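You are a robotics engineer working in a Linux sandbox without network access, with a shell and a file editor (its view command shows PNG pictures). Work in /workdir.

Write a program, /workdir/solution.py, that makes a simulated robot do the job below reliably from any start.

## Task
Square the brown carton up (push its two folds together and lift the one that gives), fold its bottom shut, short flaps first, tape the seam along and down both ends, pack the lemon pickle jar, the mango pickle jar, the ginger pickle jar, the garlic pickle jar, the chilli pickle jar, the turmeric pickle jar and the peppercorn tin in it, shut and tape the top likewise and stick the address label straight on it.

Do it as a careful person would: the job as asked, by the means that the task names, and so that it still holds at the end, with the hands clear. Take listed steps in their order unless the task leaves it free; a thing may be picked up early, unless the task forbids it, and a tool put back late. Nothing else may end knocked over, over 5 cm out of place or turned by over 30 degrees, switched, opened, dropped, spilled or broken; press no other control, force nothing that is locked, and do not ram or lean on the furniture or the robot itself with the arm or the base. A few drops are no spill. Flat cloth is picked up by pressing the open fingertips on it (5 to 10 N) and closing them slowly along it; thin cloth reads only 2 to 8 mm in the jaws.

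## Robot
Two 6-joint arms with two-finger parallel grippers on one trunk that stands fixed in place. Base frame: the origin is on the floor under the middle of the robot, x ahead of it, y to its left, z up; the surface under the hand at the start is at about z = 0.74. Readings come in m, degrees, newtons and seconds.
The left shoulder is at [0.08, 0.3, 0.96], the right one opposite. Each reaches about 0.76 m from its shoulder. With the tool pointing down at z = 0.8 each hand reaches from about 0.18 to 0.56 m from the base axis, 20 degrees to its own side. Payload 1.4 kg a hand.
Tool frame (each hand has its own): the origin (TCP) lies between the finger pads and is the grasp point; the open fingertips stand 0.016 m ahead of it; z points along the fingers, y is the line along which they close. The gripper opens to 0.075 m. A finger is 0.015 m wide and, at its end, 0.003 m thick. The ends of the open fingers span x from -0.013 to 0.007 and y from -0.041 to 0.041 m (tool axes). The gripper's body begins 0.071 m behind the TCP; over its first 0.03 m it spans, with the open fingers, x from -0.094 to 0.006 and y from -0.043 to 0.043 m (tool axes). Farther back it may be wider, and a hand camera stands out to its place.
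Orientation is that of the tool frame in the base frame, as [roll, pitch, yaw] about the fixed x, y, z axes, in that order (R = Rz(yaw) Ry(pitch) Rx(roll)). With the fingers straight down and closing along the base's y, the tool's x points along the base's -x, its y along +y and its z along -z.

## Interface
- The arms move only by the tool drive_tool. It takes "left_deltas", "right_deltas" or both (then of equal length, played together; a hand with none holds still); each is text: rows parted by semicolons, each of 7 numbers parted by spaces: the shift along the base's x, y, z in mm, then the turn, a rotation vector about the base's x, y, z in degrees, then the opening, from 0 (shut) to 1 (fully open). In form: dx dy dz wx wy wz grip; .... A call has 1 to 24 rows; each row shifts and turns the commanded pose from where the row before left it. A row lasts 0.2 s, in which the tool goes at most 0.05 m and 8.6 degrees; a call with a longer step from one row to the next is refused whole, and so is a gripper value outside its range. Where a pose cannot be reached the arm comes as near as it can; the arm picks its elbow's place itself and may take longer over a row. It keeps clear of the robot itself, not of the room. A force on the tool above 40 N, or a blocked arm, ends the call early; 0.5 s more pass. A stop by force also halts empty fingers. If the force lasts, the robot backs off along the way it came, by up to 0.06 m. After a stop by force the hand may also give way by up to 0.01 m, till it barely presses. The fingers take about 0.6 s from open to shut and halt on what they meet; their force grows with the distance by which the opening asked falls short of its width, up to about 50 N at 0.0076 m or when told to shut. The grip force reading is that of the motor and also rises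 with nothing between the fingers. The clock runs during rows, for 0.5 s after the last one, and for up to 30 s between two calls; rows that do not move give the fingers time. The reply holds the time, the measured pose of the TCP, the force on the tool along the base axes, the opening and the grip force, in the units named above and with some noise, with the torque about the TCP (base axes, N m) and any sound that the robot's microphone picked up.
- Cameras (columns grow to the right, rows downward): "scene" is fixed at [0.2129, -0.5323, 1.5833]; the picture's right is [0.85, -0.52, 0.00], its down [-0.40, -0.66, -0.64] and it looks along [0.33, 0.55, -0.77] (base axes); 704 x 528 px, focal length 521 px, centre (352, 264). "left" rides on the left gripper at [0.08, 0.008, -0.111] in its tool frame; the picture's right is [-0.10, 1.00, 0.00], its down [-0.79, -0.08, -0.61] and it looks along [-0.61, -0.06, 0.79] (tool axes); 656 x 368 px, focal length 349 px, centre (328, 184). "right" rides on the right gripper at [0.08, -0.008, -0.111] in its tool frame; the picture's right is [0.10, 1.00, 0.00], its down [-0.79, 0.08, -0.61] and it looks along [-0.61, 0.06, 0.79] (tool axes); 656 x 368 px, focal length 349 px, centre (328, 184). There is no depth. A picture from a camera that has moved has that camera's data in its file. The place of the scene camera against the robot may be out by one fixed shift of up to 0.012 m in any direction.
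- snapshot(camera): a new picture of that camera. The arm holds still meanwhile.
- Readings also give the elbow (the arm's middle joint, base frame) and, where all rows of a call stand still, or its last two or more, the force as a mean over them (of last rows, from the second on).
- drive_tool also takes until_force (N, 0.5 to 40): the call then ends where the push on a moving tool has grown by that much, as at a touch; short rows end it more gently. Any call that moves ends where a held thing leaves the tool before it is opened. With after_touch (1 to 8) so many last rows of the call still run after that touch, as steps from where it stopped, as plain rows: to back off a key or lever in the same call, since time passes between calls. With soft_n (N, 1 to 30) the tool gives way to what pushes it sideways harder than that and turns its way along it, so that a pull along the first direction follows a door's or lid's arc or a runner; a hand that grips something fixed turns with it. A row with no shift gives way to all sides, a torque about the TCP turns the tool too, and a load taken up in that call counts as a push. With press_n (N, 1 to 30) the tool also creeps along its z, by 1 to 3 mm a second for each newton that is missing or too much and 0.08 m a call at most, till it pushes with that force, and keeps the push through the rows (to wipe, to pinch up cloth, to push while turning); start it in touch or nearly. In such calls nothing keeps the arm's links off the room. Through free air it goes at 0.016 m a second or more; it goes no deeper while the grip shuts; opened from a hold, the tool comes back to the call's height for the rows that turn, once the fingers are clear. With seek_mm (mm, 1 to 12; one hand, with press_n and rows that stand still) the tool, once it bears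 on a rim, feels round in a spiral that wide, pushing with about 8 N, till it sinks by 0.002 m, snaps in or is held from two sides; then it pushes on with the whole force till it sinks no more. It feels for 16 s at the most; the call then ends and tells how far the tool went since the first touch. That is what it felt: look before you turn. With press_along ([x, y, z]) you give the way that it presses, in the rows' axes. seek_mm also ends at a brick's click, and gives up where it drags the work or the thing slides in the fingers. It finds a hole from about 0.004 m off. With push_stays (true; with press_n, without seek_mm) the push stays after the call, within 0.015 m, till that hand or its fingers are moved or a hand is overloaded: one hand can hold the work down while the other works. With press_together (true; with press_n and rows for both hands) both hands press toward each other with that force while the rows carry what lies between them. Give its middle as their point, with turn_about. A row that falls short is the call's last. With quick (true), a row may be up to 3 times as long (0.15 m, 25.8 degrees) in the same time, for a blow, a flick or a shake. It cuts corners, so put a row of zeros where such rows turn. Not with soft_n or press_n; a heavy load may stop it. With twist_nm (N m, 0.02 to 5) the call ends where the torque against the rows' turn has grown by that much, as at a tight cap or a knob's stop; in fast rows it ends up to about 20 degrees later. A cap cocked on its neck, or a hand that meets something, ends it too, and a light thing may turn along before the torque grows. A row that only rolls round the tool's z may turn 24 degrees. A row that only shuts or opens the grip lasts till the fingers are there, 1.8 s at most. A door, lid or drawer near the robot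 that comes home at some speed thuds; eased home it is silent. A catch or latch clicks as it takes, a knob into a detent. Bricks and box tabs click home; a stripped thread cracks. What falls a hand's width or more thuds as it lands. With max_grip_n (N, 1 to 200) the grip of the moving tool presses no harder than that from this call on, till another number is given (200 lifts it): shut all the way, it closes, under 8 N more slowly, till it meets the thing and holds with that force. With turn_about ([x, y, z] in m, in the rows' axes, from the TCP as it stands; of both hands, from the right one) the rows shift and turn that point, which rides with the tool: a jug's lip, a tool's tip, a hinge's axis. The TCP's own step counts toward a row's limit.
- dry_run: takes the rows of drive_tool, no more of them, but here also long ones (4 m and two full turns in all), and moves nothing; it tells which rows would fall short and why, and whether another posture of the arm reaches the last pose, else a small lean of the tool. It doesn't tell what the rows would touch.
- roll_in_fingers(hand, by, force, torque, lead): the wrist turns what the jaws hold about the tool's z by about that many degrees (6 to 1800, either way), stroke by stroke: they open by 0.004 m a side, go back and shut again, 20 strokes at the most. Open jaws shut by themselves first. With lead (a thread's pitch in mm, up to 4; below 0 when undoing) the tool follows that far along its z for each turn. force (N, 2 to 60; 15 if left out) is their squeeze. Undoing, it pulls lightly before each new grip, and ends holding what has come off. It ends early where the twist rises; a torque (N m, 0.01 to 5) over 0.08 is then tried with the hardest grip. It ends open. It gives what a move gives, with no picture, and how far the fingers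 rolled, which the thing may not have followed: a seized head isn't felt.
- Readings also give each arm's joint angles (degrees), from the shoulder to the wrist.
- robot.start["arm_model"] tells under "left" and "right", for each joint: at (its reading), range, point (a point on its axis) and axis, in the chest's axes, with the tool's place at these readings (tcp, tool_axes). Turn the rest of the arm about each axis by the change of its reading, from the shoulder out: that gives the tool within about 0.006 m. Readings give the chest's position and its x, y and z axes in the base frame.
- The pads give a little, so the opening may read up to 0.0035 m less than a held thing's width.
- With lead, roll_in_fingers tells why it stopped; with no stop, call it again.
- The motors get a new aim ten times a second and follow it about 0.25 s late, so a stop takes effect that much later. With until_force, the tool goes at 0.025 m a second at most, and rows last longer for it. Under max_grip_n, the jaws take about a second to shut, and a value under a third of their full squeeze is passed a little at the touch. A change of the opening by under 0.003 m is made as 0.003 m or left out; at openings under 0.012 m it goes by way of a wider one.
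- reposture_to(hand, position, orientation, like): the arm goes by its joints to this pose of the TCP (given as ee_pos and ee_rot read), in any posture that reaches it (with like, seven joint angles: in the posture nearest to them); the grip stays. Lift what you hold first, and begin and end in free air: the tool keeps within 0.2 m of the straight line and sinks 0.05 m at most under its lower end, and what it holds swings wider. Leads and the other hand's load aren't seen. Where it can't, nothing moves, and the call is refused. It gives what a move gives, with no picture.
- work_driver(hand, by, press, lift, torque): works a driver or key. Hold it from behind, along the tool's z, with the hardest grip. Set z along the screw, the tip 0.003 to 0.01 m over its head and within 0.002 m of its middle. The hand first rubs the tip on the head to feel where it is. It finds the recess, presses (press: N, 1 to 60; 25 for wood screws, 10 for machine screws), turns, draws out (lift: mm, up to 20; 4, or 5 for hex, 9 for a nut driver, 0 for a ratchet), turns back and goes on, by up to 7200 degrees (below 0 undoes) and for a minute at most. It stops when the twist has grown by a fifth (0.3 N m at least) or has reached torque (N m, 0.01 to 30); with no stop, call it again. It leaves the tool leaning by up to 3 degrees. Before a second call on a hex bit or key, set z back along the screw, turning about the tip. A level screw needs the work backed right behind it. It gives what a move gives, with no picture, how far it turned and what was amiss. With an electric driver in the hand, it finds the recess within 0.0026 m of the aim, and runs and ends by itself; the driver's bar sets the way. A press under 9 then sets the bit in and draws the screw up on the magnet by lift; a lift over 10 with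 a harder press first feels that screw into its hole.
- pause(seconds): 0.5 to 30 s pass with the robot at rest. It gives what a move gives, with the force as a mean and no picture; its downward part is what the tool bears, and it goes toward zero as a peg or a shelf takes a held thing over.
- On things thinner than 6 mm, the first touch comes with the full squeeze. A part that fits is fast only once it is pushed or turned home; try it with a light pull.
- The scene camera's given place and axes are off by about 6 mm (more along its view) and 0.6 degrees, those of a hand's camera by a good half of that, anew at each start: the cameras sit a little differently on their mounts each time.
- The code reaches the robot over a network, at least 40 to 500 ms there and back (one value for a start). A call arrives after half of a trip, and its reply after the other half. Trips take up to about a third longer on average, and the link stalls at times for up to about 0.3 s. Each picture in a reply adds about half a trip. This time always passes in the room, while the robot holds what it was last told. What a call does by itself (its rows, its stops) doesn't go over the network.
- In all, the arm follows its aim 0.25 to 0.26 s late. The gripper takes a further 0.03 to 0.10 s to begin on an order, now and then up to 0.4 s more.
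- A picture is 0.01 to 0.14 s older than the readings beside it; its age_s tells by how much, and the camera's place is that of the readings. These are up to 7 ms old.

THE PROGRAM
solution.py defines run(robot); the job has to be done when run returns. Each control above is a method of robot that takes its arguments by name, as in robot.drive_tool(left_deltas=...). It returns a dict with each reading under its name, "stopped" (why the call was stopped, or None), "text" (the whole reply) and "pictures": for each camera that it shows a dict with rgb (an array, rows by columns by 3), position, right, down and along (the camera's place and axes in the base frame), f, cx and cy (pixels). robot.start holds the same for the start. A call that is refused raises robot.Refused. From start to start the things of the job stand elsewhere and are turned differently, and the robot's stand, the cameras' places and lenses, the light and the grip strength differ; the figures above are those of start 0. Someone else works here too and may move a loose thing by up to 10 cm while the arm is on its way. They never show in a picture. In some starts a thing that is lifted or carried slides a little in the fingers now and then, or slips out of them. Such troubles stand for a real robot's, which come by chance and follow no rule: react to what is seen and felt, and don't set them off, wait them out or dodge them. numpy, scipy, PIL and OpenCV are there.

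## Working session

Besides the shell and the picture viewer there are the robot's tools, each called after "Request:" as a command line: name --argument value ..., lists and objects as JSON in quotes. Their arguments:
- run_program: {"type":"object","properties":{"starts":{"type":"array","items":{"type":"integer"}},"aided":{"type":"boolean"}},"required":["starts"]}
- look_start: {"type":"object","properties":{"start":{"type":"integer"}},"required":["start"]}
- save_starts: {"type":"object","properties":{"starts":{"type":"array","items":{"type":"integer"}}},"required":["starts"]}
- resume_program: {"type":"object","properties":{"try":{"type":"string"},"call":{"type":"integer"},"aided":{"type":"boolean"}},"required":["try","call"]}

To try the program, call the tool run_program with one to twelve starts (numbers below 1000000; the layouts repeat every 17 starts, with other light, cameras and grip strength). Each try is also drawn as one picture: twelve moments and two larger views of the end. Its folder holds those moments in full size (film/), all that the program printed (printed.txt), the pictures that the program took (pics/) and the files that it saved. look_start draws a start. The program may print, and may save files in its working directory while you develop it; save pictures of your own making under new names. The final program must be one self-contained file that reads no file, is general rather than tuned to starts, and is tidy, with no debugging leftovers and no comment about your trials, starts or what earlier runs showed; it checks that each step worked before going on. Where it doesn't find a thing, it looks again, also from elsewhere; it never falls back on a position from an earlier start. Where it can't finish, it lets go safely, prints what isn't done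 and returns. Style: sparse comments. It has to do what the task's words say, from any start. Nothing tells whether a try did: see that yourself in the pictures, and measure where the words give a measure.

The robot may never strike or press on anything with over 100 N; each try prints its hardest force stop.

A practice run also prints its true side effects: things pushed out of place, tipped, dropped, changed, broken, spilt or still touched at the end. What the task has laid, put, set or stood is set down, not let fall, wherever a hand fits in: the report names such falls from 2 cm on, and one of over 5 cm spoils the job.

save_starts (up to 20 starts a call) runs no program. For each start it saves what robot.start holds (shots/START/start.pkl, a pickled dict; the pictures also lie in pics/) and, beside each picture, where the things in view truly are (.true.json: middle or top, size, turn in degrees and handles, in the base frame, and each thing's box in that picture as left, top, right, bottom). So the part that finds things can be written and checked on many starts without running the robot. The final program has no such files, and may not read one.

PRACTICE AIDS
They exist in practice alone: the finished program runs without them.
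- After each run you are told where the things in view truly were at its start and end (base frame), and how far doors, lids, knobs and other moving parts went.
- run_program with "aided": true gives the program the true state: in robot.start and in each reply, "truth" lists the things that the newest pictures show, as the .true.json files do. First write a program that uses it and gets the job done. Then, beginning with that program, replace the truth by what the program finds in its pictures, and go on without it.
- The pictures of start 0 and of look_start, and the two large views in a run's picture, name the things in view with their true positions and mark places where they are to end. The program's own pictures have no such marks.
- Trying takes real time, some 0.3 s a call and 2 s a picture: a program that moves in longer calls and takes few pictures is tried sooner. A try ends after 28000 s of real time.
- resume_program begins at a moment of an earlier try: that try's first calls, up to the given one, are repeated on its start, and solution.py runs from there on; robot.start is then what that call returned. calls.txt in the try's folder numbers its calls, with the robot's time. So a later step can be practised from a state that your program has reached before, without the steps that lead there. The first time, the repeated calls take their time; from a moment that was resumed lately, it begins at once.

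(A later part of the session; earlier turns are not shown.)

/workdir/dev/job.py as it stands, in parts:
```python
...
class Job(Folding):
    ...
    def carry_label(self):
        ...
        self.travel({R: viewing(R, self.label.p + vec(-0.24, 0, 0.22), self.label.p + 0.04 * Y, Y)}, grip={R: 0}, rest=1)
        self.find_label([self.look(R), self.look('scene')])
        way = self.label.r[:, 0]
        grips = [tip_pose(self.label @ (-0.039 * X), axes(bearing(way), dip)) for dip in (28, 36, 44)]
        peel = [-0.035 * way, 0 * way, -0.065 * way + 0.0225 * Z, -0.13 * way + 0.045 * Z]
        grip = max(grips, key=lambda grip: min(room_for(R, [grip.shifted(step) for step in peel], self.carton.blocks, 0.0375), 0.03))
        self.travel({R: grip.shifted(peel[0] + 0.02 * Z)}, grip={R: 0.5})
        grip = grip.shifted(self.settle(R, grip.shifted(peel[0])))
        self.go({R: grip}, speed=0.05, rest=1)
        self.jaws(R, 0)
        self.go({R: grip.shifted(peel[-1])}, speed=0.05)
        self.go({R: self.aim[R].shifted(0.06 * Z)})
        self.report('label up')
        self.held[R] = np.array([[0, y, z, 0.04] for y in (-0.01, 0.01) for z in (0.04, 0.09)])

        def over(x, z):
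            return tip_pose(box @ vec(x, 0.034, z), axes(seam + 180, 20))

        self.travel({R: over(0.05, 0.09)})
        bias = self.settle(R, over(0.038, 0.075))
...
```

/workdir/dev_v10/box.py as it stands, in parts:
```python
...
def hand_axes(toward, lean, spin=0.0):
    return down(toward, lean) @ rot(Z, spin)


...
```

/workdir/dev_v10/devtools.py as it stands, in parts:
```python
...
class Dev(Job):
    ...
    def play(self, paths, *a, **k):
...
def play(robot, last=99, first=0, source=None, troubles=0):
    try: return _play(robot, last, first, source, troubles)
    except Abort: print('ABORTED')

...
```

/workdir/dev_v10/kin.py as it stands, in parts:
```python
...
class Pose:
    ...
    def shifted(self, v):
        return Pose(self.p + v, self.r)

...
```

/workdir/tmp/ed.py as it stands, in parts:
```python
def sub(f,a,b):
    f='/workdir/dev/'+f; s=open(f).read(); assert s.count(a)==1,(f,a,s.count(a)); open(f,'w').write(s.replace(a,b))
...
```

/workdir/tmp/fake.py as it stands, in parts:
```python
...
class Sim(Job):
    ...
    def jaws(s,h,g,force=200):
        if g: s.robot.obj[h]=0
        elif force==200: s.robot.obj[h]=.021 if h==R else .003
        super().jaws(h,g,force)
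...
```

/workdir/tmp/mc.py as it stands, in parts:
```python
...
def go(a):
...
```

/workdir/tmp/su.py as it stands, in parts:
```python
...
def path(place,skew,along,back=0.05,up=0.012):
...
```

```bash
cd /workdir; cat dev/eyes.py
```

```text
from sight import *
from box import *
from gun import *
from jars import *

TIN = 'peppercorn tin'
GOODS = ['lemon pickle jar', 'mango pickle jar', 'ginger pickle jar', 'garlic pickle jar', 'chilli pickle jar', 'turmeric pickle jar', TIN]
TOPS = dict({name: TABLE + 0.07 for name in GOODS}, **{TIN: TABLE + 0.052, 'reel': TABLE + 0.056})
LID_R = 0.0226
# Half the height, the radius, the lid's radius and the height of the lid's lower edge over the middle.
SIZES = dict({name: (0.035, 0.025, LID_R, 0.021) for name in GOODS}, **{TIN: (0.026, 0.021, 0.0205, 0.009)})
# Hue, strength and purity of the coloured lids, as `lid_name` measures them.
LID_COLOURS = {GOODS[0]: (64, 0.2, 1.1), GOODS[1]: (133, -0.9, 0.7), GOODS[2]: (18, -1.1, 0.48), GOODS[4]: (1, 0.1, 1.15), GOODS[5]: (15.5, 0.25, 1.05)}
# Tool positions and `hand_axes` from which the two cameras see the whole table with the wrists turned many ways.
SURVEY = {L: [((0.35, 0.15, 1.05), (15, 30, -60)), ((0.45, 0.2, 0.95), (-90, 45, 180)), ((0.35, 0.15, 1.1), (-60, 45, -75)),
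              ((0.3, 0.1, 1.05), (15, 45, 165)), ((0.4, 0.35, 1.0), (60, 15, 105))],
          R: [((0.4, 0.0, 0.95), (105, 30, 150)), ((0.3, -0.15, 1.05), (15, 30, 75)), ((0.4, -0.35, 0.95), (45, 45, 150)),
              ((0.5, -0.3, 1.05), (-30, 30, -60)), ((0.5, -0.35, 1.0), (-60, 30, -165))]}
ROUND = {L: [((0.35, 0.35, 0.99), (60, 45, 180)), ((0.45, 0.3, 1.04), (60, 45, 150)), ((0.5, 0.3, 0.99), (60, 45, 180))] + SURVEY[L][::-1],
         R: SURVEY[R][::-1]}
WATCH = {L: Pose((0.25, 0.3, 1.1), hand_axes(0, 45, 45)), R: Pose((0.4, -0.4, 1.1), hand_axes(30, 45, -45))}


def lid_name(radius, colour, grey):
    """Tells the goods apart by the lid's colour against the table's; a sheen leaves the hue of linear light as it is."""
    light = np.exp(2.2 * (colour - grey))
    chroma = light[:2] - light[1:]
    purity = np.linalg.norm(colour[:2] - colour[1:])
    if purity < 0.13:
        return GOODS[3] if min((colour.mean() - grey + 0.05) / 0.2, 0.6) + (radius - 0.0216) / 0.001 > 0 else TIN
    features = vec(bearing(chroma), math.log(np.linalg.norm(chroma)), purity)
    miss = {name: np.linalg.norm((features - own) / (5, 0.6, 0.3)) for name, own in LID_COLOURS.items()}
    name = min(miss, key=miss.get)
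    return name if miss[name] < 3.6 else None


def lids(view, area=(0.15, 0.8, -0.2, 0.58)):
    """The lids in a picture, as (name, pixel)."""
    grey = view.table_colour()
    grey = 5.0 if grey is None else grey.mean()
    found = [(lid_name(radius, colour, grey), share, middle) for share, middle, radius, colour in discs(view, TOPS[GOODS[0]], LID_R, area)]
    return [(name, view.project(middle)) for name, share, middle in found if name and (name != TIN or share > 0.9)] + tins(view, area)


def tins(view, area):
    """The tin's lid mirrors the room, so it is found by the blue band under it."""
    count, blobs, sizes, middles = cv2.connectedComponentsWithStats((view.blue * view.usable > 0.5).astype(np.uint8))
    for k in sorted(range(1, count), key=lambda k: -sizes[k, cv2.CC_STAT_AREA])[:4]:
        front = view.on_plane(middles[k], TABLE + 0.02)
        toward = bearing(view.pose.p - front)
        arc = np.array([[0.021 * heading(toward + a) + z * Z for z in (0.004, 0.035)] for a in range(-80, 81, 20)])

        def band(v):
            return np.hstack([arc[1:], arc[:-1]]) + vec(*v, TABLE)

        if sizes[k, cv2.CC_STAT_AREA] > 60 and area[0] < front[0] < area[1] and area[2] < front[1] < area[3]:
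            v = cover([view], 'blue', band, [(front - 0.015 * heading(toward))[:2]], (0.004, 0.004), 1, 1)[1]
            blob, model = blobs == k, silhouette(view, band(v)) > 0
            if (blob & model).sum() > 0.5 * (blob | model).sum():
                return [(TIN, view.project(vec(*v, TOPS[TIN])))]
    return []


def lid_near(view, name, top):
    """The middle of a lid that a close picture shows about where it is expected."""
    radius = SIZES[name][2]
    rims = [rim_of(view, top + d, radius) for d in [0 * X] + [0.009 * heading(a) for a in range(0, 360, 60)]]
    rims = [rim for rim in rims if rim[0] > 0.5 and 0.88 < rim[2] / radius < 1.12]
    return max(rims, key=lambda rim: rim[0])[1] if rims else None


def reels(view, area=(0.3, 0.7, -0.62, -0.15)):
    """The red middle of the tape gun's reel, where a picture shows it."""
    return [('reel', view.project(middle)) for _, middle, _, colour in discs(view, TOPS['reel'], REEL_R, area, 0.45)
            if colour[0] - colour[1] > 0.55 and colour[1] - colour[2] < 0.3]


def left_edge(views):
    """Where the table ends, at the dark gap before the side wall."""
    grid, falls, count = plane(0.3, 0.6, 0.4, 0.64, TABLE, 0.002), 0, 30
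    for view in views:
        uv = view.project(grid)
        light, usable = sample(view.log, uv).mean(2), sample(view.usable, uv) > 0.99
        both = usable[:, :-4] & usable[:, 4:]
        falls, count = falls + (np.clip(light[:, :-4] - light[:, 4:], -0.1, 0.1) * both).sum(0), count + both.sum(0)
    return grid[0, 2 + np.argmax(falls / count), 1]


def arm_error(hand, v):
    """An arm's error from that of its joints and of its tool's place in the middle of its reach."""
    q = ik(hand, Pose((0.35, 0.2 * SIDE[hand], 0.9), down()), AS_READ)[0]
    return np.r_[v[:6], v[6:9] + fk(hand, q, AS_READ).p - fk(hand, q, np.r_[v[:6], 0, 0, 0, 0]).p, 1]


def calibrate(views):
    """Finds the errors of both arms and all cameras, the lids and the flat carton so that all pictures agree."""
    sightings = [(view, name, uv) for view in views for name, uv in lids(view) + reels(view)]
    names = sorted({name for _, name, _ in sightings})
    places = []
    for name in names:
        points = np.array([view.on_plane(uv, TOPS[name]) for view, other, uv in sightings if other == name])
        places += list(points[np.minimum(np.linalg.norm(points[:, None] - points, axis=2), 0.06).sum(1).argmin(), :2])
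    arm = np.r_[0.45, 0.5, 0.7, 2, 1.5, 2.7, [0.003] * 3, [0.0015] * 3, [0.005] * 3]
    spread = np.r_[arm, arm, [0.012] * 3, [0.008] * 3, 0.3, 0.3, 100, [0.3] * len(places)]
    start = np.r_[np.zeros(36), 0.42, 0.02, 95, places]

    def apply(v):
        errors = {L: arm_error(L, v), R: arm_error(R, v[15:])}
        lenses = {L: v[9:15], R: v[24:30], 'scene': v[30:36]}
        for view in views:
            view.correct(errors.get(view.name), lenses[view.name])
        return errors, lenses, {name: vec(*v[39 + 2 * k:41 + 2 * k], TOPS[name]) for k, name in enumerate(names)}

    def flat(v):
        return Carton(LYING, v, [2]).quads

    def misfit(scaled, matches, soft):
        v = start + scaled * spread
        spots = apply(v)[2]
        quads = flat(v[36:39])
        misses = np.concatenate([view.project(spots[name]) - uv for view, name, uv in sightings] + [0.45 * match(quads) for match in matches])
        return np.r_[misses / (1 + (misses / soft) ** 2) ** 0.4, scaled]

    scaled = np.zeros(len(start))
    for reach, soft in ((0, 30), (0, 5), (12, 3), (5, 2)):
        v = start + scaled * spread
        apply(v)
        if reach == 12:
            v[36:39] = cover(views, 'tan', flat, [v[36:39]], (0.03, 0.03, 10), (1, 1, 300), 4)[1]
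        matches = [outline_match(view, flat(v[36:39]), reach) for view in views] if reach else []
        scaled = least_squares(misfit, (v - start) / spread, args=(matches, soft), method='lm', ftol=1e-3, max_nfev=600).x
    errors, lenses, spots = apply(start + scaled * spread)
    misses = [(name, np.linalg.norm(view.project(spots[name]) - uv)) for view, name, uv in sightings]
    return errors, lenses, {name: spots[name] for name, miss in misses if miss < 4}, (start + scaled * spread)[36:39]


class Eyes(Rig):
    """What stands where on the table, as the three cameras show it."""

    def __init__(self, robot):
        super().__init__(robot)
        self.jars, self.stood, self.packed, self.guesses, self.given_way = {}, [], [], [], collections.Counter()
        self.carton = self.gun = self.label = None
        self.fixtures = [(Pose((0.5, 0, TABLE)), vec(0.4, 1, 0.1)), board(0.6), beyond(0.45 * Y, Y)]

    def furniture(self):
        blocks = self.fixtures + (self.carton.blocks if self.carton else [])
        return blocks + ([gun_block(self.gun)] if self.gun else []) + ([label_block(self.label)] if self.label else [])

    def obstacles(self):
        return self.furniture() + [jar_block(top) for top in self.jars.values()]

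    def shoot(self, name):
        view = View(name, self.call('snapshot', camera=name)['pictures'][name], self.q.get(name), self.joints.get(name))
        if name in self.q:
            view.hide_fingers(self.width[name])
        return view

    def hide_arms(self, view):
        for hand in {L, R} - {view.name}:
            view.hide(self.body(hand, self.pose[hand]))
        return view

    def look(self, name):
        view = self.shoot(name)
        view.correct(ERROR.get(name), self.lenses[name])
        view.balance(self.casts[name])
        return self.hide_arms(view)

    def look_round(self, hand):
        """Views of a hand's half of the table from one place after another."""
        for point, axes in ROUND[hand]:
            pose = Pose(vec(*point) + 0.03 * Z, hand_axes(*axes))
            if not self.carton or room_for(hand, [pose], [self.carton.bounds]) > 0.02:
                self.travel({OTHER[hand]: WATCH[OTHER[hand]], hand: pose})
                yield [self.look(hand), self.look('scene')]

    def survey(self):
        views = []
        for hand in (L, R):
            self.place(hand, self.pose[hand])
        for pair in zip(SURVEY[L][::-1], SURVEY[R]):
            self.travel({h: Pose(point, hand_axes(*axes)) for h, (point, axes) in zip((L, R), pair)}, grip={L: 0, R: 0}, rest=1)
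            views += [self.hide_arms(self.shoot(h)) for h in (L, R)]
        views.append(self.hide_arms(self.shoot('scene')))
        self.casts = {}
        for name in (L, R, 'scene'):
            colours = [view.table_colour() for view in views if view.name == name]
            self.casts[name] = np.median([c for c in colours if c is not None] or [np.full(3, 5.0)], 0)
        for view in views:
            view.balance(self.casts[view.name])
        errors, self.lenses, spots, place = calibrate(views)
        self.recalibrate(errors)
        self.jars = {name: spots[name] for name in GOODS if name in spots}
        self.carton = Carton(LYING, place, [2])
        if not self.fit_carton(views, [self.carton]):
            raise Trouble('the flat carton is not to be seen')
        self.edge = left_edge(views)
        self.find_gun(views)
        self.find_label(views)
        for name in GOODS:
            if name not in self.jars:
                self.find_jar(name)
        self.fixtures[0] = Pose((0.5, self.gun.p[1] - 0.45, TABLE)), vec(0.4, 0.3, 0.16)
        self.fence()

    def fence(self):
        """Bounds the side wall, and the board by the goods that have stood before it."""
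        self.stood += self.jars.values()
        front = max([0.62] + [x + 0.04 for x, y, _ in self.stood if y < 0.2])
        left = min([0.24] + [y - 0.07 for x, y, _ in self.stood if y >= 0.2 and x + 0.04 > front])
        self.fixtures[1:] = board(front, left), beyond((self.edge + 0.012) * Y, Y)

    def note_lids(self, view, lost=None):
        """Returns the goods that a view shows on the table, and takes note of any that has been moved."""
        seen, strays = {}, {}
        for name, uv in lids(view)[::-1]:
            same = [other for other, top in self.jars.items() if view.miss(uv, top) < 0.018]
            if same:
                seen[same[0]] = view.on_plane(uv, TOPS[same[0]])
            elif name not in self.packed:
                strays[name] = view.on_plane(uv, TOPS[name])
        for name, top in strays.items():
            if name not in seen and (name == lost or np.linalg.norm(top - self.jars.get(name, top)) < 0.125):
                self.jars[name] = seen[name] = top
        return seen

    def check_lid(self, hand, name):
        """Where the lid is that a hand has come over, or None if it is gone."""
        view = self.look(hand)
        near, seen = lid_near(view, name, self.jars[name]), self.note_lids(view).get(name)
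        if near is not None and np.linalg.norm(near - self.jars[name]) < 0.02:
            return near
        return self.jars[name] if seen is None and name in self.note_lids(self.look('scene')) else seen

    def find_jar(self, name):
        """Looks round till two views agree on where one of the goods stands; if it has toppled, returns its frame."""
        views, tops = [], {}
        for pair in self.look_round(L):
            views[-1:] = pair
            for view in pair:
                top = self.note_lids(view, name).get(name)
                if top is not None:
                    tops[tuple(view.pose.p)] = top
                    if sum(np.linalg.norm(top - other) < 0.012 for other in tops.values()) > 1:
                        return None
        for view in views:
            self.hide_goods(view, name)
            view.usable[cv2.dilate(silhouette(view, self.carton.quads), np.ones((7, 7))) > 0] = 0
        merit, frame = lying(views, SIZES[name], (0.2, 0.72, -0.12, self.edge), self.fixtures[1])
        self.report('lying', name, merit, frame)
        if merit > (85 if tops else 60):
            return frame
        if not tops:
            raise Trouble('the %s is not to be seen' % name)

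    def hide_goods(self, view, but=None):
        view.hide([(*(top - Z * low), 0.028) for name, top in self.jars.items() for low in (0.012, 0.045) if name != but])

    def find_gun(self, views, guess=None):
        for views in itertools.chain([views], self.look_round(R)):
            starts = [(*view.on_plane(uv, TOPS['reel'])[:2], yaw) for view in views for _, uv in reels(view) for yaw in range(-180, 180, 15)]
            starts += [(*(guess @ REEL)[:2], bearing(guess.r[:, 0]))] if guess else []
            if starts:
                _, v, share = cover(views, 'crimson', lambda v: gun_solids(gun_by_reel(*v)), starts, (0.008, 0.008, 4), (0.05, 0.05, 30), 1 + len(views) // 4)
                self.report('gun', v, share)
                if share > 0.7:
                    self.gun = gun_by_reel(*v)
                    return
        raise Trouble('the tape gun is not to be seen')

    def seat_of_gun(self):
        """The right tool's pose in the frame of the gun that it holds."""
        def solids(v):
            return held_solids(self.pose[R] @ handle_grip(*v, X, 0.003).inv())

        starts = [(along, 20) for along in np.arange(-0.05, 0.07, 0.01)]
        along, slant = cover([self.look(R)], 'warm', solids, starts, (0.004, 3), (0.05, 20), 1)[1]
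        self.report('seat', along, slant)
        return handle_grip(along + 0.008, slant, X, 0.008)

    def find_label(self, views):
        known = [(*self.label.p[:2], bearing(self.label.r[:, 0]))] if self.label else []
        grid = list(itertools.product(np.arange(0.58, 0.88, 0.025), np.arange(-0.52, -0.16, 0.025), (-25, 0, 25)))
        for views in itertools.chain([views], self.look_round(R)):
            views = [view for view in views if view.name != L]
            for view in views:
                view.hide(moved(self.gun, GUN_BALLS))
            v = known.pop() if known else cover(views, 'dark', feeder_solids, grid, (0.02, 0.02, 15), (1, 1, 300), 6, holes=1)[1]
            _, v, share = cover(views, 'dark', feeder_solids, [v], (0.005, 0.005, 4), (1, 1, 300), holes=1)
            self.report('label', v, share)
            if share > 0.67 and v[0] > 0.57 and abs(v[2]) < 45:
                self.label = level(v[0], v[1], LABEL_Z, v[2])
                return
        raise Trouble('the address label is not to be seen')

    def label_on_carton(self):
        """The label's frame on the shut carton, or None if the top is bare."""
        def label(v):
            return self.carton.moved(v[:3]).frame @ level(v[3], v[4], 0.002, v[5])

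        def solids(v):
            return [*self.carton.moved(v[:3]).quads, label(v) @ LABEL]

        self.travel(WATCH, grip={L: 0, R: 0}, rest=1)
        views = [self.look(name) for name in (L, R, 'scene')]
        _, place, bare = cover(views, 'tan', lambda v: self.carton.moved(v).quads, [self.carton.place], (0.01, 0.01, 5), (0.02, 0.02, 15))
        starts = [(*place, x, y, 0) for x in (-0.03, 0, 0.03) for y in (0, 0.034)]
        _, v, share = cover(views, 'tan', solids, starts, [0.006, 0.006, 3] * 2, [0.02, 0.02, 15] * 2, holes=1)
        self.report('stuck', v, bare, share)
        if share > bare + 0.04:
            return label(v)

    def fit_carton(self, views, guesses):
        """Takes over whichever guess at the carton can be brought to agree with the views best; the open tube may stand sheared."""
        for view in views:
            self.hide_goods(view)
            view.hide(moved(self.gun, GUN_BALLS) if self.gun else [])
        fits = []
        for guess in guesses:
            def model(v):
                carton = Carton(guess.stance, v[:3], v[4:])
                return carton.frame @ (carton.frame.inv() @ carton.quads @ np.array([[1, 0.2 * v[3], 0], [0.8 * v[3], 1, 0], Z]))

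            v, flaps, shear = np.r_[guess.place, 0, guess.angles], len(guess.angles), 0.15 * (guess.stance == BOTTOM_UP and guess.angles[0] < 65)
            spread = [0.02, 0.02, 15] + [1] * (1 + flaps)
            v = cover(views, 'tan', model, [v], [0.02, 0.02, 10] + [0] * (1 + flaps), spread, 4)[1]
            fits.append((*cover(views, 'tan', model, [v], [0.006, 0.006, 3, shear] + [24] * flaps, spread), guess.stance))
        _, v, share, stance = max(fits, key=lambda fit: fit[0])
        self.report('carton', np.r_[v[:3], v[4:], 57 * v[3]], share, stance)
        if share > 0.85:
            self.carton = Carton(stance, v[:3], v[4:])
            self.guesses = [self.carton]
        return share > 0.85

    def watch(self, *guesses):
        """Steps back and sees how the carton stands now; the guesses say what the last move may have made of it."""
        self.guesses += guesses
        self.travel(WATCH, grip={L: 0, R: 0}, rest=1)
        views = [self.look(name) for name in (L, R, 'scene')]
        if self.fit_carton(views, self.guesses):
            return views
        for more in self.look_round(R):
            if self.fit_carton(views + more, [guess.moved(guess.place + 0.06 * heading(a)) for guess in self.guesses for a in (0, 90, 180, 270)]):
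                return views
        raise Trouble('the carton does not stand as it should')

    def report(self, *what):
        pass
```

```bash
cd /workdir/tmp; export OMP_NUM_THREADS=1; (time python fake.py) 2>&1 | cut -c1-220; cat lb.py; python lb.py ../runs/106_start* 2>&1 | cut -c1-200 | head -50
```

```text
0 cpu 7 robot 940 ch36 le0 [gun 72] [gun 72] <3:58> <7:45> le35 ma46 ma0 gi46 gi0 ga0 ch0 tu0 pe0 [gun 97] <5:37> <2:43> | 
1 cpu 7 robot 956 pe36 ch36 le0 gi0 [gun 92] [gun 92] <3:56> <3:43> le35 ma0 gi0 ga0 ch0 tu26 tu0 pe0 [gun 122] <2:50> <2:47> | 
2 cpu 6 robot 939 pe0 gi0 ch0 le0 [gun 137] [gun 137] <2:48> <3:54> le35 ma0 gi0 ga0 ch0 tu0 pe0 [gun 175] <2:45> <2:47> | 
3 cpu 8 robot 960 le54 gi0 ma0 [gun 15] [gun 15] <5:15> <7:6> le35 ma0 gi0 ga0 ch26 ch0 tu0 pe36 pe0 [gun 30] <3:38> <2:41> | 
4 cpu 7 robot 926 ch0 gi0 ma0 [gun 78] [gun 78] <3:48> <3:57> le35 ma0 gi0 ga0 ch0 tu0 pe0 [gun 110] <2:64> <2:48> | 
5 cpu 7 robot 940 ch0 le0 ma0 [gun 72] [gun 72] <3:58> <7:45> le35 ma0 gi0 ga36 ga0 ch0 tu0 pe36 pe0 [gun 97] <5:37> <2:43> | 
6 cpu 7 robot 979 tu26 ch0 ma0 ch0 [gun 72] [gun 72] <3:58> <7:45> le35 ma0 gi26 gi0 ga0 ch0 tu0 pe36 pe0 [gun 97] <5:37> <2:43> | 
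7 cpu 7 robot 964 pe36 ch36 tu0 le0 ga0 ma0 [gun 92] [gun 92] <3:56> <3:43> le35 ma0 gi0 ga0 ch0 tu0 pe0 [gun 122] <2:74> <2:47> | 
8 cpu 8 robot 941 gi36 ga0 ma0 ch0 [gun 72] [gun 72] <3:58> <7:45> le35 ma0 gi0 ga0 ch0 tu0 pe0 [gun 97] <5:44> <2:43> | 
9 cpu 8 robot 1025 ch46 ma26 gi0 tu0 le0 Rpe36 pe14 le26 [gun 72] [gun 72] <3:58> <7:45> le35 ma0 gi0 ga0 ch0 tu0 pe0 [gun 97] <5:37> <2:43> | 
10 cpu 7 robot 979 tu26 le0 ga0 ma0 [gun 78] [gun 78] <3:48> <3:57> le35 ma0 gi0 ga0 ch26 ch0 tu0 pe46 pe0 [gun 110] <2:65> <2:48> | 
11 cpu 8 robot 990 ch46 ga26 pe0 le0 le0 [gun 82] [gun 82] <3:48> <3:49> le35 ma0 gi0 ga0 ch46 ch0 tu36 tu0 pe0 [gun 111] <3:35> <2:44> | 
12 cpu 7 robot 979 tu46 ga26 pe0 le0 gi0 [gun 78] [gun 78] <3:48> <3:57> le35 ma0 gi0 ga0 ch26 ch0 tu0 pe0 [gun 110] <2:65> <2:48> | 
13 cpu 9 robot 1043 ch36 gi0 le0 gi26 [gun 12] [gun 12] <4:13> <6:7> le35 ma36 ma0 gi26 gi0 ga26 ga0 ch0 tu36 tu0 pe46 pe0 [gun 34] <3:15> <2:44> | 
14 cpu 10 robot 978 pe36 le0 gi0 tu26 [gun 72] [gun 72] <3:58> <7:45> le35 ma0 gi0 ga14 ga0 ch0 tu26 tu0 pe0 [gun 97] <5:44> <2:43> | 
15 cpu 7 robot 959 pe46 gi0 le0 [gun 12] [gun 12] <4:13> <6:7> le35 ma0 gi0 ga0 ch36 ch0 tu26 tu0 pe0 [gun 34] <2:24> <2:44> | 
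16 cpu 6 robot 981 pe54 ch0 tu0 ch0 [gun 67] [gun 67] <4:53> <6:63> le35 ma36 ma0 gi36 gi0 ga0 ch0 tu0 pe0 [gun 99] <2:37> <2:47> | 

real	1m6.105s
user	2m6.413s
sys	0m0.125s
import sys,glob; from w import *
for d in sys.argv[1:]:
    run=os.path.basename(d); lg=log(run); lab=None
    for i,(n,name,a,r) in enumerate(lg):
        for t in r.get('truth',[]):
            if t['name']=='address label' and lab is None: lab=t
    notes=open(d+'/notes.txt').read()
    if '== 12' not in notes: continue
    k=int(re.search(r'== 12.*call (\d+)',notes).group(1)); mv={int(l.split()[0][1:]):l for l in open(d+'/moves.txt')}
    fr=level(*lab['centre'],lab['yaw']+90)
    for n,name,a,r in lg:
        if n>k and 'max_grip_n' in a and 'right_deltas' in a:
            tp=lambda n: vec(*map(float,re.search(r'r tip\[(.*?)\]',mv[n]).group(1).split(',')))/1000
            print(run,n,'before',mm(fr.inv()@tp(n-1)),'after',mm(fr.inv()@tp(n)),r['right_ee_rot'],r['stopped'] and 'STOP', re.findall(r'#%d label .*'%max(int(x) for x in re.findall(r'#(\d+) label \[',notes) if int(x)<n),notes)[0][-22:])
106_start48 649 before [-39, -2, 8] after [-37, -1, 8] [-117.0, -3.2, -75.0] None  0.82 ERR [-1, -1] 0.2
106_start51 597 before [-41, -7, 2] after [-38, -8, 10] [-116.6, 3.3, -68.0] None e 0.88 ERR [0, -6] 0.2
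106_start52 589 before [-42, -1, 9] after [-43, -1, 7] [-115.6, -2.7, -65.2] None e 0.76 ERR [-6, 1] 0.4
106_start58 816 before [-42, -1, 2] after [-41, 0, 5] [-114.4, -1.6, -71.0] None e 0.82 ERR [-3, 1] 0.1
106_start59 584 before [-36, -7, 5] after [-34, -7, 8] [-110.9, -1.1, -80.5] None e 0.84 ERR [1, -1] 0.8
106_start60 650 before [-35, -5, 7] after [-35, -7, 15] [-125.6, -0.9, -87.8] STOP e 0.76 ERR [0, -6] 1.0
106_start60 671 before [-38, -6, 5] after [-36, -7, 8] [-116.3, -0.5, -86.8] None  0.80 ERR [-1, -5] 1.4
106_start62 603 before [-43, -6, 1] after [-35, -6, 14] [-133.7, 1.4, -101.6] None 0.82 ERR [-6, -5] -0.1
106_start63 654 before [-33, -4, 6] after [-32, -5, 9] [-116.5, -2.2, -91.6] None e 0.78 ERR [3, -5] 0.8
106_start64 664 before [-39, -1, 3] after [-33, 1, 15] [-129.2, -2.2, -88.0] None  0.84 ERR [-3, -2] 1.6
106_start66 577 before [-43, -7, -1] after [-33, -2, 16] [-132.2, -0.5, -123.0] None  0.76 ERR [-5, -3] 0.2
106_start67 617 before [-35, -4, 3] after [-33, -4, 7] [-116.8, -1.3, -87.5] None e 0.84 ERR [0, -4] 0.1
```

```bash
cd /workdir; cat dev/motion.py
```

```text
from kin import *
from shape import *
import collections
import contextlib
import re
import itertools


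class Trouble(Exception):
    pass


Row = collections.namedtuple('Row', 'aim sent lead grip')


def deltas(rows):
    steps = [(*(b.sent.p - a.sent.p) * 1000, *np.degrees(rlog(b.sent.r @ a.sent.r.T)), b.grip) for a, b in zip(rows, rows[1:])]
    return ';'.join(' '.join('%.4f' % value for value in step) for step in steps)


class Rig:
    """Both arms: readings, the commanded poses and motion along paths."""

    def __init__(self, robot):
        self.robot = robot
        self.reading, self.q, self.joints, self.width = {}, {}, {}, {}
        self.read(robot.start)
        self.aim, self.sent = dict(self.reading), dict(self.reading)
        self.grip = {h: min(1.0, self.width[h] / 0.0745) for h in (L, R)}
        self.lead = {h: np.zeros(6) for h in (L, R)}
        self.held, self.astray, self.heard = {}, set(), ''

    def read(self, reply):
        for h in (L, R) if 'clock' in reply else ():
            self.reading[h] = Pose(reply[h + '_ee_pos'], Rotation.from_euler('xyz', reply[h + '_ee_rot'], degrees=True).as_matrix())
            self.q[h] = joints_from_reading(h, reply[h + '_joint angles'])
            self.joints[h] = np.clip(self.joints.get(h, self.q[h]), self.q[h] - BACKLASH, self.q[h] + BACKLASH)
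            self.width[h] = reply[h + '_width']
        self.pose = {h: self.reading[h] @ fk(h, self.q[h], AS_READ).inv() @ fk(h, self.joints[h]) for h in (L, R)}

    def call(self, name, **args):
        reply = getattr(self.robot, name)(**args)
        self.read(reply)
        self.heard += str(reply.get('heard', ''))
        return reply

    def recalibrate(self, errors):
        ERROR.update(errors)
        self.aim = {h: fk(h, ik(h, self.sent[h], AS_READ)[0] - self.lead[h]) for h in (L, R)}
        self.read({})

    def tip(self, hand):
        return self.pose[hand] @ TIP

    def rows(self, hand, path):
        """For each (pose, grip) of a path the command, which leads each joint by its friction."""
        rows = [Row(self.aim[hand], self.sent[hand], self.lead[hand], self.grip[hand])]
        before = ik(hand, self.aim[hand])[0]
        for pose, grip in path:
            q, margin = ik(hand, pose)
            if margin < -5:
                raise Trouble('the %s hand cannot reach %s' % (hand, np.round(pose.p, 2)))
            q = np.clip(q, Q_LOW, Q_HIGH)
            lead = np.clip(rows[-1].lead + 1.5 * (q - before), -friction(q), friction(q))
            last, to, before = rows[-1].sent, fk(hand, q + lead, AS_READ), q
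            rows.append(Row(pose, last.toward(to, 1 / max(1, np.linalg.norm(to.p - last.p) / 0.0495, angle_between(to.r, last.r) / 8.5)), lead, grip))
        return rows

    def play(self, paths, rest=0, **options):
        """Plays lists of (pose, grip), one entry a row."""
        n, done = max(len(path) for path in paths.values()) + rest, 0
        while done < n:
            rows = {h: self.rows(h, [path[min(i, len(path) - 1)] for i in range(done, min(done + 24, n))]) for h, path in paths.items()}
            try:
                reply = self.call('drive_tool', **options, **{h + '_deltas': deltas(rows[h]) for h in rows})
            except self.robot.Refused as refusal:
                reply = dict(self.call('pause', seconds=0.5), stopped=str(refusal))
            short = re.findall(r'(left|right) hand out of reach.*?row (\d+):.*?short by ([\d.]+) m and ([\d.]+) deg', reply['text'])
            count = int(short[0][1]) if short else min(24, n - done)
            far = [h for h, _, metres, degrees in short if float(metres) > 0.02 or float(degrees) > 12]
            for h in rows:
                end = Row(self.pose[h], self.reading[h], np.zeros(6), rows[h][1].grip) if reply['stopped'] or h in far else rows[h][count]
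                self.aim[h], self.sent[h], self.lead[h], self.grip[h] = end
            self.astray |= {h for h, *_ in short}
            if reply['stopped'] or far:
                raise Trouble(reply['stopped'] or 'a hand falls short of its aim')
            done += count

    def place(self, hand, pose):
        """Goes to a pose given outright, which also brings the commanded pose back in step."""
        q = ik(hand, pose)[0]
        to = fk(hand, q, AS_READ)
        self.call('reposture_to', hand=hand, position=to.p.tolist(), like=[float(v) for v in reading_from_joints(hand, q)],
                  orientation=Rotation.from_matrix(to.r).as_euler('xyz', degrees=True).tolist())
        self.aim[hand], self.sent[hand], self.lead[hand] = pose, to, np.zeros(6)
        self.astray.discard(hand)

    def go(self, targets, speed=0.2, turn=38.0, grip=None, rest=0):
        """Straight moves through each hand's list of poses, in step with one another."""
        targets = {h: [eased(h, p, 4) for p in ([t] if isinstance(t, Pose) else t)] for h, t in targets.items()}
        paths, at = {h: [] for h in targets}, self.aim
        for k in range(max(len(t) for t in targets.values())):
            to = {h: t[min(k, len(t) - 1)] for h, t in targets.items()}
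            seconds = max(max(np.linalg.norm(to[h].p - at[h].p) / speed, angle_between(to[h].r, at[h].r) / turn) for h in to)
            n = max(1, math.ceil(seconds / 0.2 - 1e-6))
            for h in to:
                paths[h] += [(at[h].toward(to[h], (i + 1) / n), (grip or {}).get(h, self.grip[h])) for i in range(n)]
            at = to
        self.play(paths, rest)

    def swing(self, targets, grip=None, rest=0, speed=0.22):
        """Moves through each hand's list of poses with the joints turning evenly."""
        paths = {}
        for h, poses in targets.items():
            q, paths[h] = ik(h, self.aim[h])[0], []
            for pose in [poses] if isinstance(poses, Pose) else poses:
                to = ik(h, eased(h, pose, 4))[0]
                fine = [fk(h, q + (to - q) * t) for t in np.linspace(0, 1, 13)]
                seconds = 12 * max(max(np.linalg.norm(a.p - b.p) / speed, angle_between(a.r, b.r) / 40.0) for a, b in zip(fine, fine[1:]))
                n = max(1, math.ceil(seconds / 0.2), math.ceil(np.abs(to - q).max() / 12))
                paths[h] += [(fk(h, q + (to - q) * (i + 1) / n), (grip or {}).get(h, self.grip[h])) for i in range(n)]
                q = to
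        self.play(paths, rest)

    def body(self, hand, pose=None):
        pose = pose or self.aim[hand]
        return np.vstack([moved(pose, self.held.get(hand, NO_BALLS)), all_balls(hand, pose, 0.075 * self.grip[hand])])

    def travel(self, targets, grip=None, rest=0):
        """Takes the hands to these poses by clear ways, together where they cannot meet."""
        targets = {h: eased(h, goal, 4) for h, goal in targets.items()}
        for h in self.astray & set(targets):
            with contextlib.suppress(self.robot.Refused):
                self.place(h, eased(h, self.aim[h], 4))
        while targets:
            paths, swept = {}, {h: self.body(h) for h in (L, R)}
            for h, goal in targets.items():
                opening = 0.075 * max(self.grip[h], (grip or {}).get(h, 0))
                path = route(h, self.aim[h], goal, self.obstacles(), swept[OTHER[h]], opening, self.held.get(h, NO_BALLS))
                if path:
                    paths[h], qs = path, [ik(h, pose)[0] for pose in [self.aim[h]] + path]
                    swept[h] = np.vstack([self.body(h, fk(h, a + (b - a) * t))[-26:] for a, b in zip(qs, qs[1:]) for t in np.linspace(0, 1, 4)])
            if not paths:
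                raise Trouble('there is no clear way for the %s hand' % ' or the '.join(targets))
            self.swing(paths, grip, rest)
            targets = {h: goal for h, goal in targets.items() if h not in paths}

    def jaws(self, hand, grip, force=200):
        self.play({hand: [(self.aim[hand], grip)]}, max_grip_n=force)

    def settle(self, hand, pose, tries=2, speed=0.1):
        """Goes to the pose and makes up for what the soft joints leave; returns the offset that this took."""
        bias = np.zeros(3)
        for k in range(tries + 1):
            self.go({hand: pose.shifted(bias)}, speed=speed)
            miss = pose.p - self.pose[hand].p
            if k == tries or np.linalg.norm(miss) < 0.002:
                return bias
            bias = bias + 0.85 * miss
```

```bash
cd /workdir/tmp; export OMP_NUM_THREADS=1; python - <<'E'
from ed import *
sub('job.py','''        self.go({R: grip}, speed=0.05, rest=1)
        self.jaws(R, 0)
''','''        self.go({R: grip}, speed=0.05, rest=1)
        self.go({R: grip.shifted(-0.02 * (grip.r[2, 2] + 0.3) * Z)}, grip={R: 0.22}, rest=1)
        self.jaws(R, 0)
''')
E
python - <<'E'
import sys; sys.path.insert(0,'/workdir/dev')
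from job import *
for dip in (28,36,44):
    r=hand_axes(0,90-dip,-90); print(dip,-0.02*(r[2,2]+0.3))
E
(time python mc.py 20 22) 2>&1 | cut -c1-200 | grep -i "fail\|real"; cat ../dev/devtools.py
```

```text
28 0.0033894312557178185
36 0.0057557050458494656
44 0.007893167409179948
real	1m13.898s
import pickle, os, time, sys, traceback
import numpy as np
from job import *
import kin
np.set_printoptions(precision=3, suppress=True, linewidth=200)

class Spy:
    def __init__(self, robot, n=0):
        self._r = robot; self.last = None; self.n = n; self.start = robot.start; self.Refused = robot.Refused; self.truth = {}; self.when = {}
        self.log = open('log.pkl', 'ab'); self.clock = robot.start.get('clock', 0); self.pic = 0
        self._t(robot.start)
    def _t(self, r):
        self.seen = {t['name']: t for t in r.get('truth', [])}
        self.truth.update(self.seen); self.when.update({n: self.n for n in self.seen}); self.clock = r.get('clock', self.clock)
    def __getattr__(self, name):
        def f(**a):
            r = getattr(self._r, name)(**a)
            self.n += 1
            self._t(r); self.last = r if "clock" in r else getattr(self, "last", None)
            rr = {k: v for k, v in r.items() if k != 'pictures'}
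            pickle.dump((self.n, name, a, rr), self.log); self.log.flush()
            extra = {k: v for k, v in r.items() if 'reach' in k or k == 'heard' and v.replace('rip', '').strip(', ')}
            if extra: note('  [%d] %s' % (self.n, str(extra)[:200]))
            return r
        return f
    def fresh(self, back=3): return {n: t for n, t in self.truth.items() if self.when[n] > self.n - back}

def note(*a):
    with open('notes.txt', 'a') as f: print(*a, file=f)

_PIV = {'front bottom': (0, -0.078, -0.048), 'back bottom': (0, 0.078, -0.048), 'left bottom': (0.108, 0, -0.044), 'right bottom': (-0.108, 0, -0.044),
        'front top': (0, -0.078, 0.048), 'back top': (0, 0.078, 0.048), 'left top': (0.108, 0, 0.044), 'right top': (-0.108, 0, 0.044)}

def true_box(seen):
    ab = [(p, seen['brown carton %s flap' % k]['pivot']) for k, p in _PIV.items() if 'brown carton %s flap' % k in seen]
    if len(ab) < 3: return None
    a, b = map(np.array, zip(*ab))
    r = Rotation.align_vectors(b - b.mean(0), a - a.mean(0))[0].as_matrix()
    return Pose(b.mean(0) - r @ a.mean(0), r)

def true_carton(seen, stance):
    """place and angles in the program's terms"""
    if stance == LYING:
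        w = [t['now'] if 'back' not in n else 180 - t['now'] for n, t in seen.items() if 'wall' in n and 'now' in t][:1]; c = seen.get('brown carton')
        return np.r_[c['centre'][:2], c['yaw'] + 180, w] if c and w else None
    f = true_box(seen)
    if f is None: return None
    end = 'bottom' if stance == BOTTOM_UP else 'top'; rim = f @ vec(0, 0, -0.048 if end == 'bottom' else 0.048)
    u = f.r[:, 2] if stance == ON_END else f.r[:, 0] * np.sign(f.r[:, 0] @ heading(130))
    fr = Carton(stance, (*rim[:2], bearing(u))).frame; ang = []
    for out in ENDS + SIDES:
        c = [t['now'] for n, t in seen.items() if end + ' flap' in n and np.linalg.norm(fr @ (out * vec(.108, .078, 0)) - t['pivot']) < 0.04]
        ang.append(c[0] if c else np.nan)
    return np.r_[rim[:2], bearing(u), ang]

def mm(v): return np.round(np.asarray(v) * 1000).astype(int).tolist()

TRACE, CAMS = [], ["scene"]

class Dev(Job):
    looks, edge = True, 0.48
    def shoot(self, name):
        view = super().shoot(name); view.n = self.robot.n; return view
    def state(self):
        return {k: v for k, v in self.__dict__.items() if k not in ('robot', 'undo')}
    def keep(self, tag):
        pickle.dump((self.robot.n, self.state(), dict(kin.ERROR)), open('state_%s.pkl' % tag, 'wb'))
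    def play(self, paths, *a, **k):
        try: return super().play(paths, *a, **k)
        finally:
            F = self.robot.last; line = ['#%d' % self.robot.n] + ['%s tip%s miss%s F%s w%.0f' % (h[0], mm(self.tip(h)), mm(self.aim[h] @ TIP - self.tip(h)), mm(vec(*F[h + '_wrist_force']) / 1000), self.width[h] * 1e3) for h in paths]
            if TRACE and getattr(self, 'step', None) in TRACE:
                for c in CAMS: self.shoot(c)
                T = self.robot.fresh(len(CAMS)); t = true_carton(T, self.carton.stance); c = T.get('brown carton')
                if t is not None: line.append('| moved %s %.0f %s tilt %s' % (mm(t[:2] - self.carton.place[:2]), t[2] - self.carton.place[2], np.round(t[3:]), c and c['tilt']))
            with open('moves.txt', 'a') as f: print(*line, file=f)
    def fit_carton(self, views, guesses):
        pickle.dump(([v.n for v in views], [v.pose for v in views], [np.packbits(v.usable > .5) for v in views], [(g.stance, g.place, g.angles) for g in guesses], self.casts, self.jars, self.gun, self.robot.fresh(len(views) + 6 * (len(views) > 6))), open('fits.pkl', 'ab'))
        self.nviews = len(views); return super().fit_carton(views, guesses)
    def report(self, what, *a):
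        s = self.robot; T = s.fresh(); out = ''
        if what == 'carton':
            v, share, stance = a; t = true_carton(s.fresh(self.nviews + 6 * (self.nviews > 6)), stance)
            out = '%s %s %s share %.2f' % (stance, mm(v[:2]), np.round(v[2:]), share) + ('' if t is None else ' ERR %s %.1f true %s' % (mm(v[:2] - t[:2]), v[2] - t[2], np.round(t[3:])))
        elif what == 'gun':
            g = gun_by_reel(*a[0]); t = s.truth.get('red tape gun'); out = '%s %.0f share %.2f' % (mm(g.p[:2]), a[0][2], a[1]) + (' ERR %s %.1f' % (mm((g.p - t['handles'][0])[:2]), a[0][2] - t['yaw']) if t else '')
        elif what == 'label':
            t = s.truth.get('address label'); out = '%s %.0f share %.2f' % (mm(a[0][:2]), a[0][2], a[1]) + (' ERR %s %.1f' % (mm(a[0][:2] - t['centre'][:2]), a[0][2] - t['yaw'] - 90) if t else '')
        elif what == 'lid':
            name, seen, top, lean = a; t = s.truth.get(name); out = '%s lean %d' % (name[:6], lean) + (' was %s now %s' % (mm((top - t['centre'])[:2]), None if seen is None else mm((seen - t['centre'])[:2])) if t else ' seen %s' % (seen is not None))
        elif what == 'lying':
            t = s.truth.get(a[0]); out = '%s merit %.0f at %s lid %.0f' % (a[0][:6], a[1], mm(a[2].p[:2]), bearing(a[2].r[:, 2])) + (' ERR %s %.0f tilt %s' % (mm((a[2].p - t['centre'])[:2]), wrap(bearing(a[2].r[:, 2]) - t['yaw'] - 90, 180), t['tilt']) if t else '')
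        elif what == 'roll': out = '%s %s' % (mm(a[:2]), mm(a[2]))
        else:
            out = ' '.join(str(np.round(x, 4) if isinstance(x, (float, np.ndarray)) else x) for x in a)
            if self.looks and what in ('arc', 'pressed', 'hold', 'gun up', 'view', 'label up', 'label down'):
                for c in {'gun up': (L, R), 'view': (L, 'scene'), 'label up': (R, 'scene'), 'label down': (R, 'scene')}.get(what, ('scene',)): self.shoot(c)
                T = s.fresh(); t = true_carton(T, self.carton.stance)
                if t is not None: out += ' moved %s %s' % (mm(t[:2] - self.carton.place[:2]), np.round(t[3:]))
                t = T.get('address label')
                if t and 'label' in what: out += ' label %s yaw %.0f tilt %s' % (mm(self.carton.frame.inv() @ vec(*t['centre'])), wrap(t['yaw'] - 90 - self.carton.place[2], 180), t['tilt'])
        note('#%d %s %s' % (s.n, what, out))

class Abort(BaseException): pass

def play(robot, last=99, first=0, source=None, troubles=0):
    try: return _play(robot, last, first, source, troubles)
    except Abort: print('ABORTED')

def _play(robot, last, first, source, troubles):
    count = [0]
    if source:
        n, d, err = pickle.load(open('/workdir/runs/%s/state_%d.pkl' % (source, first), 'rb'))
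        g = Dev.__new__(Dev); g.__dict__.update(d); g.robot = Spy(robot, n); kin.ERROR.update(err)
    else: g = Dev(Spy(robot))
    for k, (what, step) in list(enumerate(STEPS))[first:last + 1]:
        g.step = k; g.keep(k); note('== %d %s: call %d t %.0f' % (k, what, g.robot.n, g.robot.clock))
        def logged(job):
            try: step(job)
            except Exception as e:
                note('!! #%d %s %s' % (g.robot.n, str(e)[:200], [f.lineno for f in traceback.extract_tb(e.__traceback__) if 'job.py' in f.filename]))
                count[0] += 1
                for c in (L, R, 'scene'): job.shoot(c)
                if count[0] > troubles: raise Abort
                raise
        if not g.attempt(logged): print('GAVE UP at', what); return g
    g.keep(k + 1); note('== end: call %d t %.0f' % (g.robot.n, g.robot.clock)); print('done to', what)
    return g

def revive(robot, source, state, n=0):
    _, d, err = pickle.load(open('/workdir/runs/%s/state_%s.pkl' % (source, state), 'rb'))
    g = Dev.__new__(Dev); g.__dict__.update(d); g.robot = Spy(robot, n); kin.ERROR.update(err); g.read(robot.start)
    for h in (L, R): g.place(h, g.pose[h]); g.grip[h] = min(1, g.width[h] / 0.0745)
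    return g
```

```bash
cd /workdir; cp -r dev dev_v11; cat > solution.py <<'E'
import sys; sys.path.insert(0,'/workdir/dev')
from devtools import *
def run(robot): play(robot, troubles=8)
E
```

```text
(no output)
```

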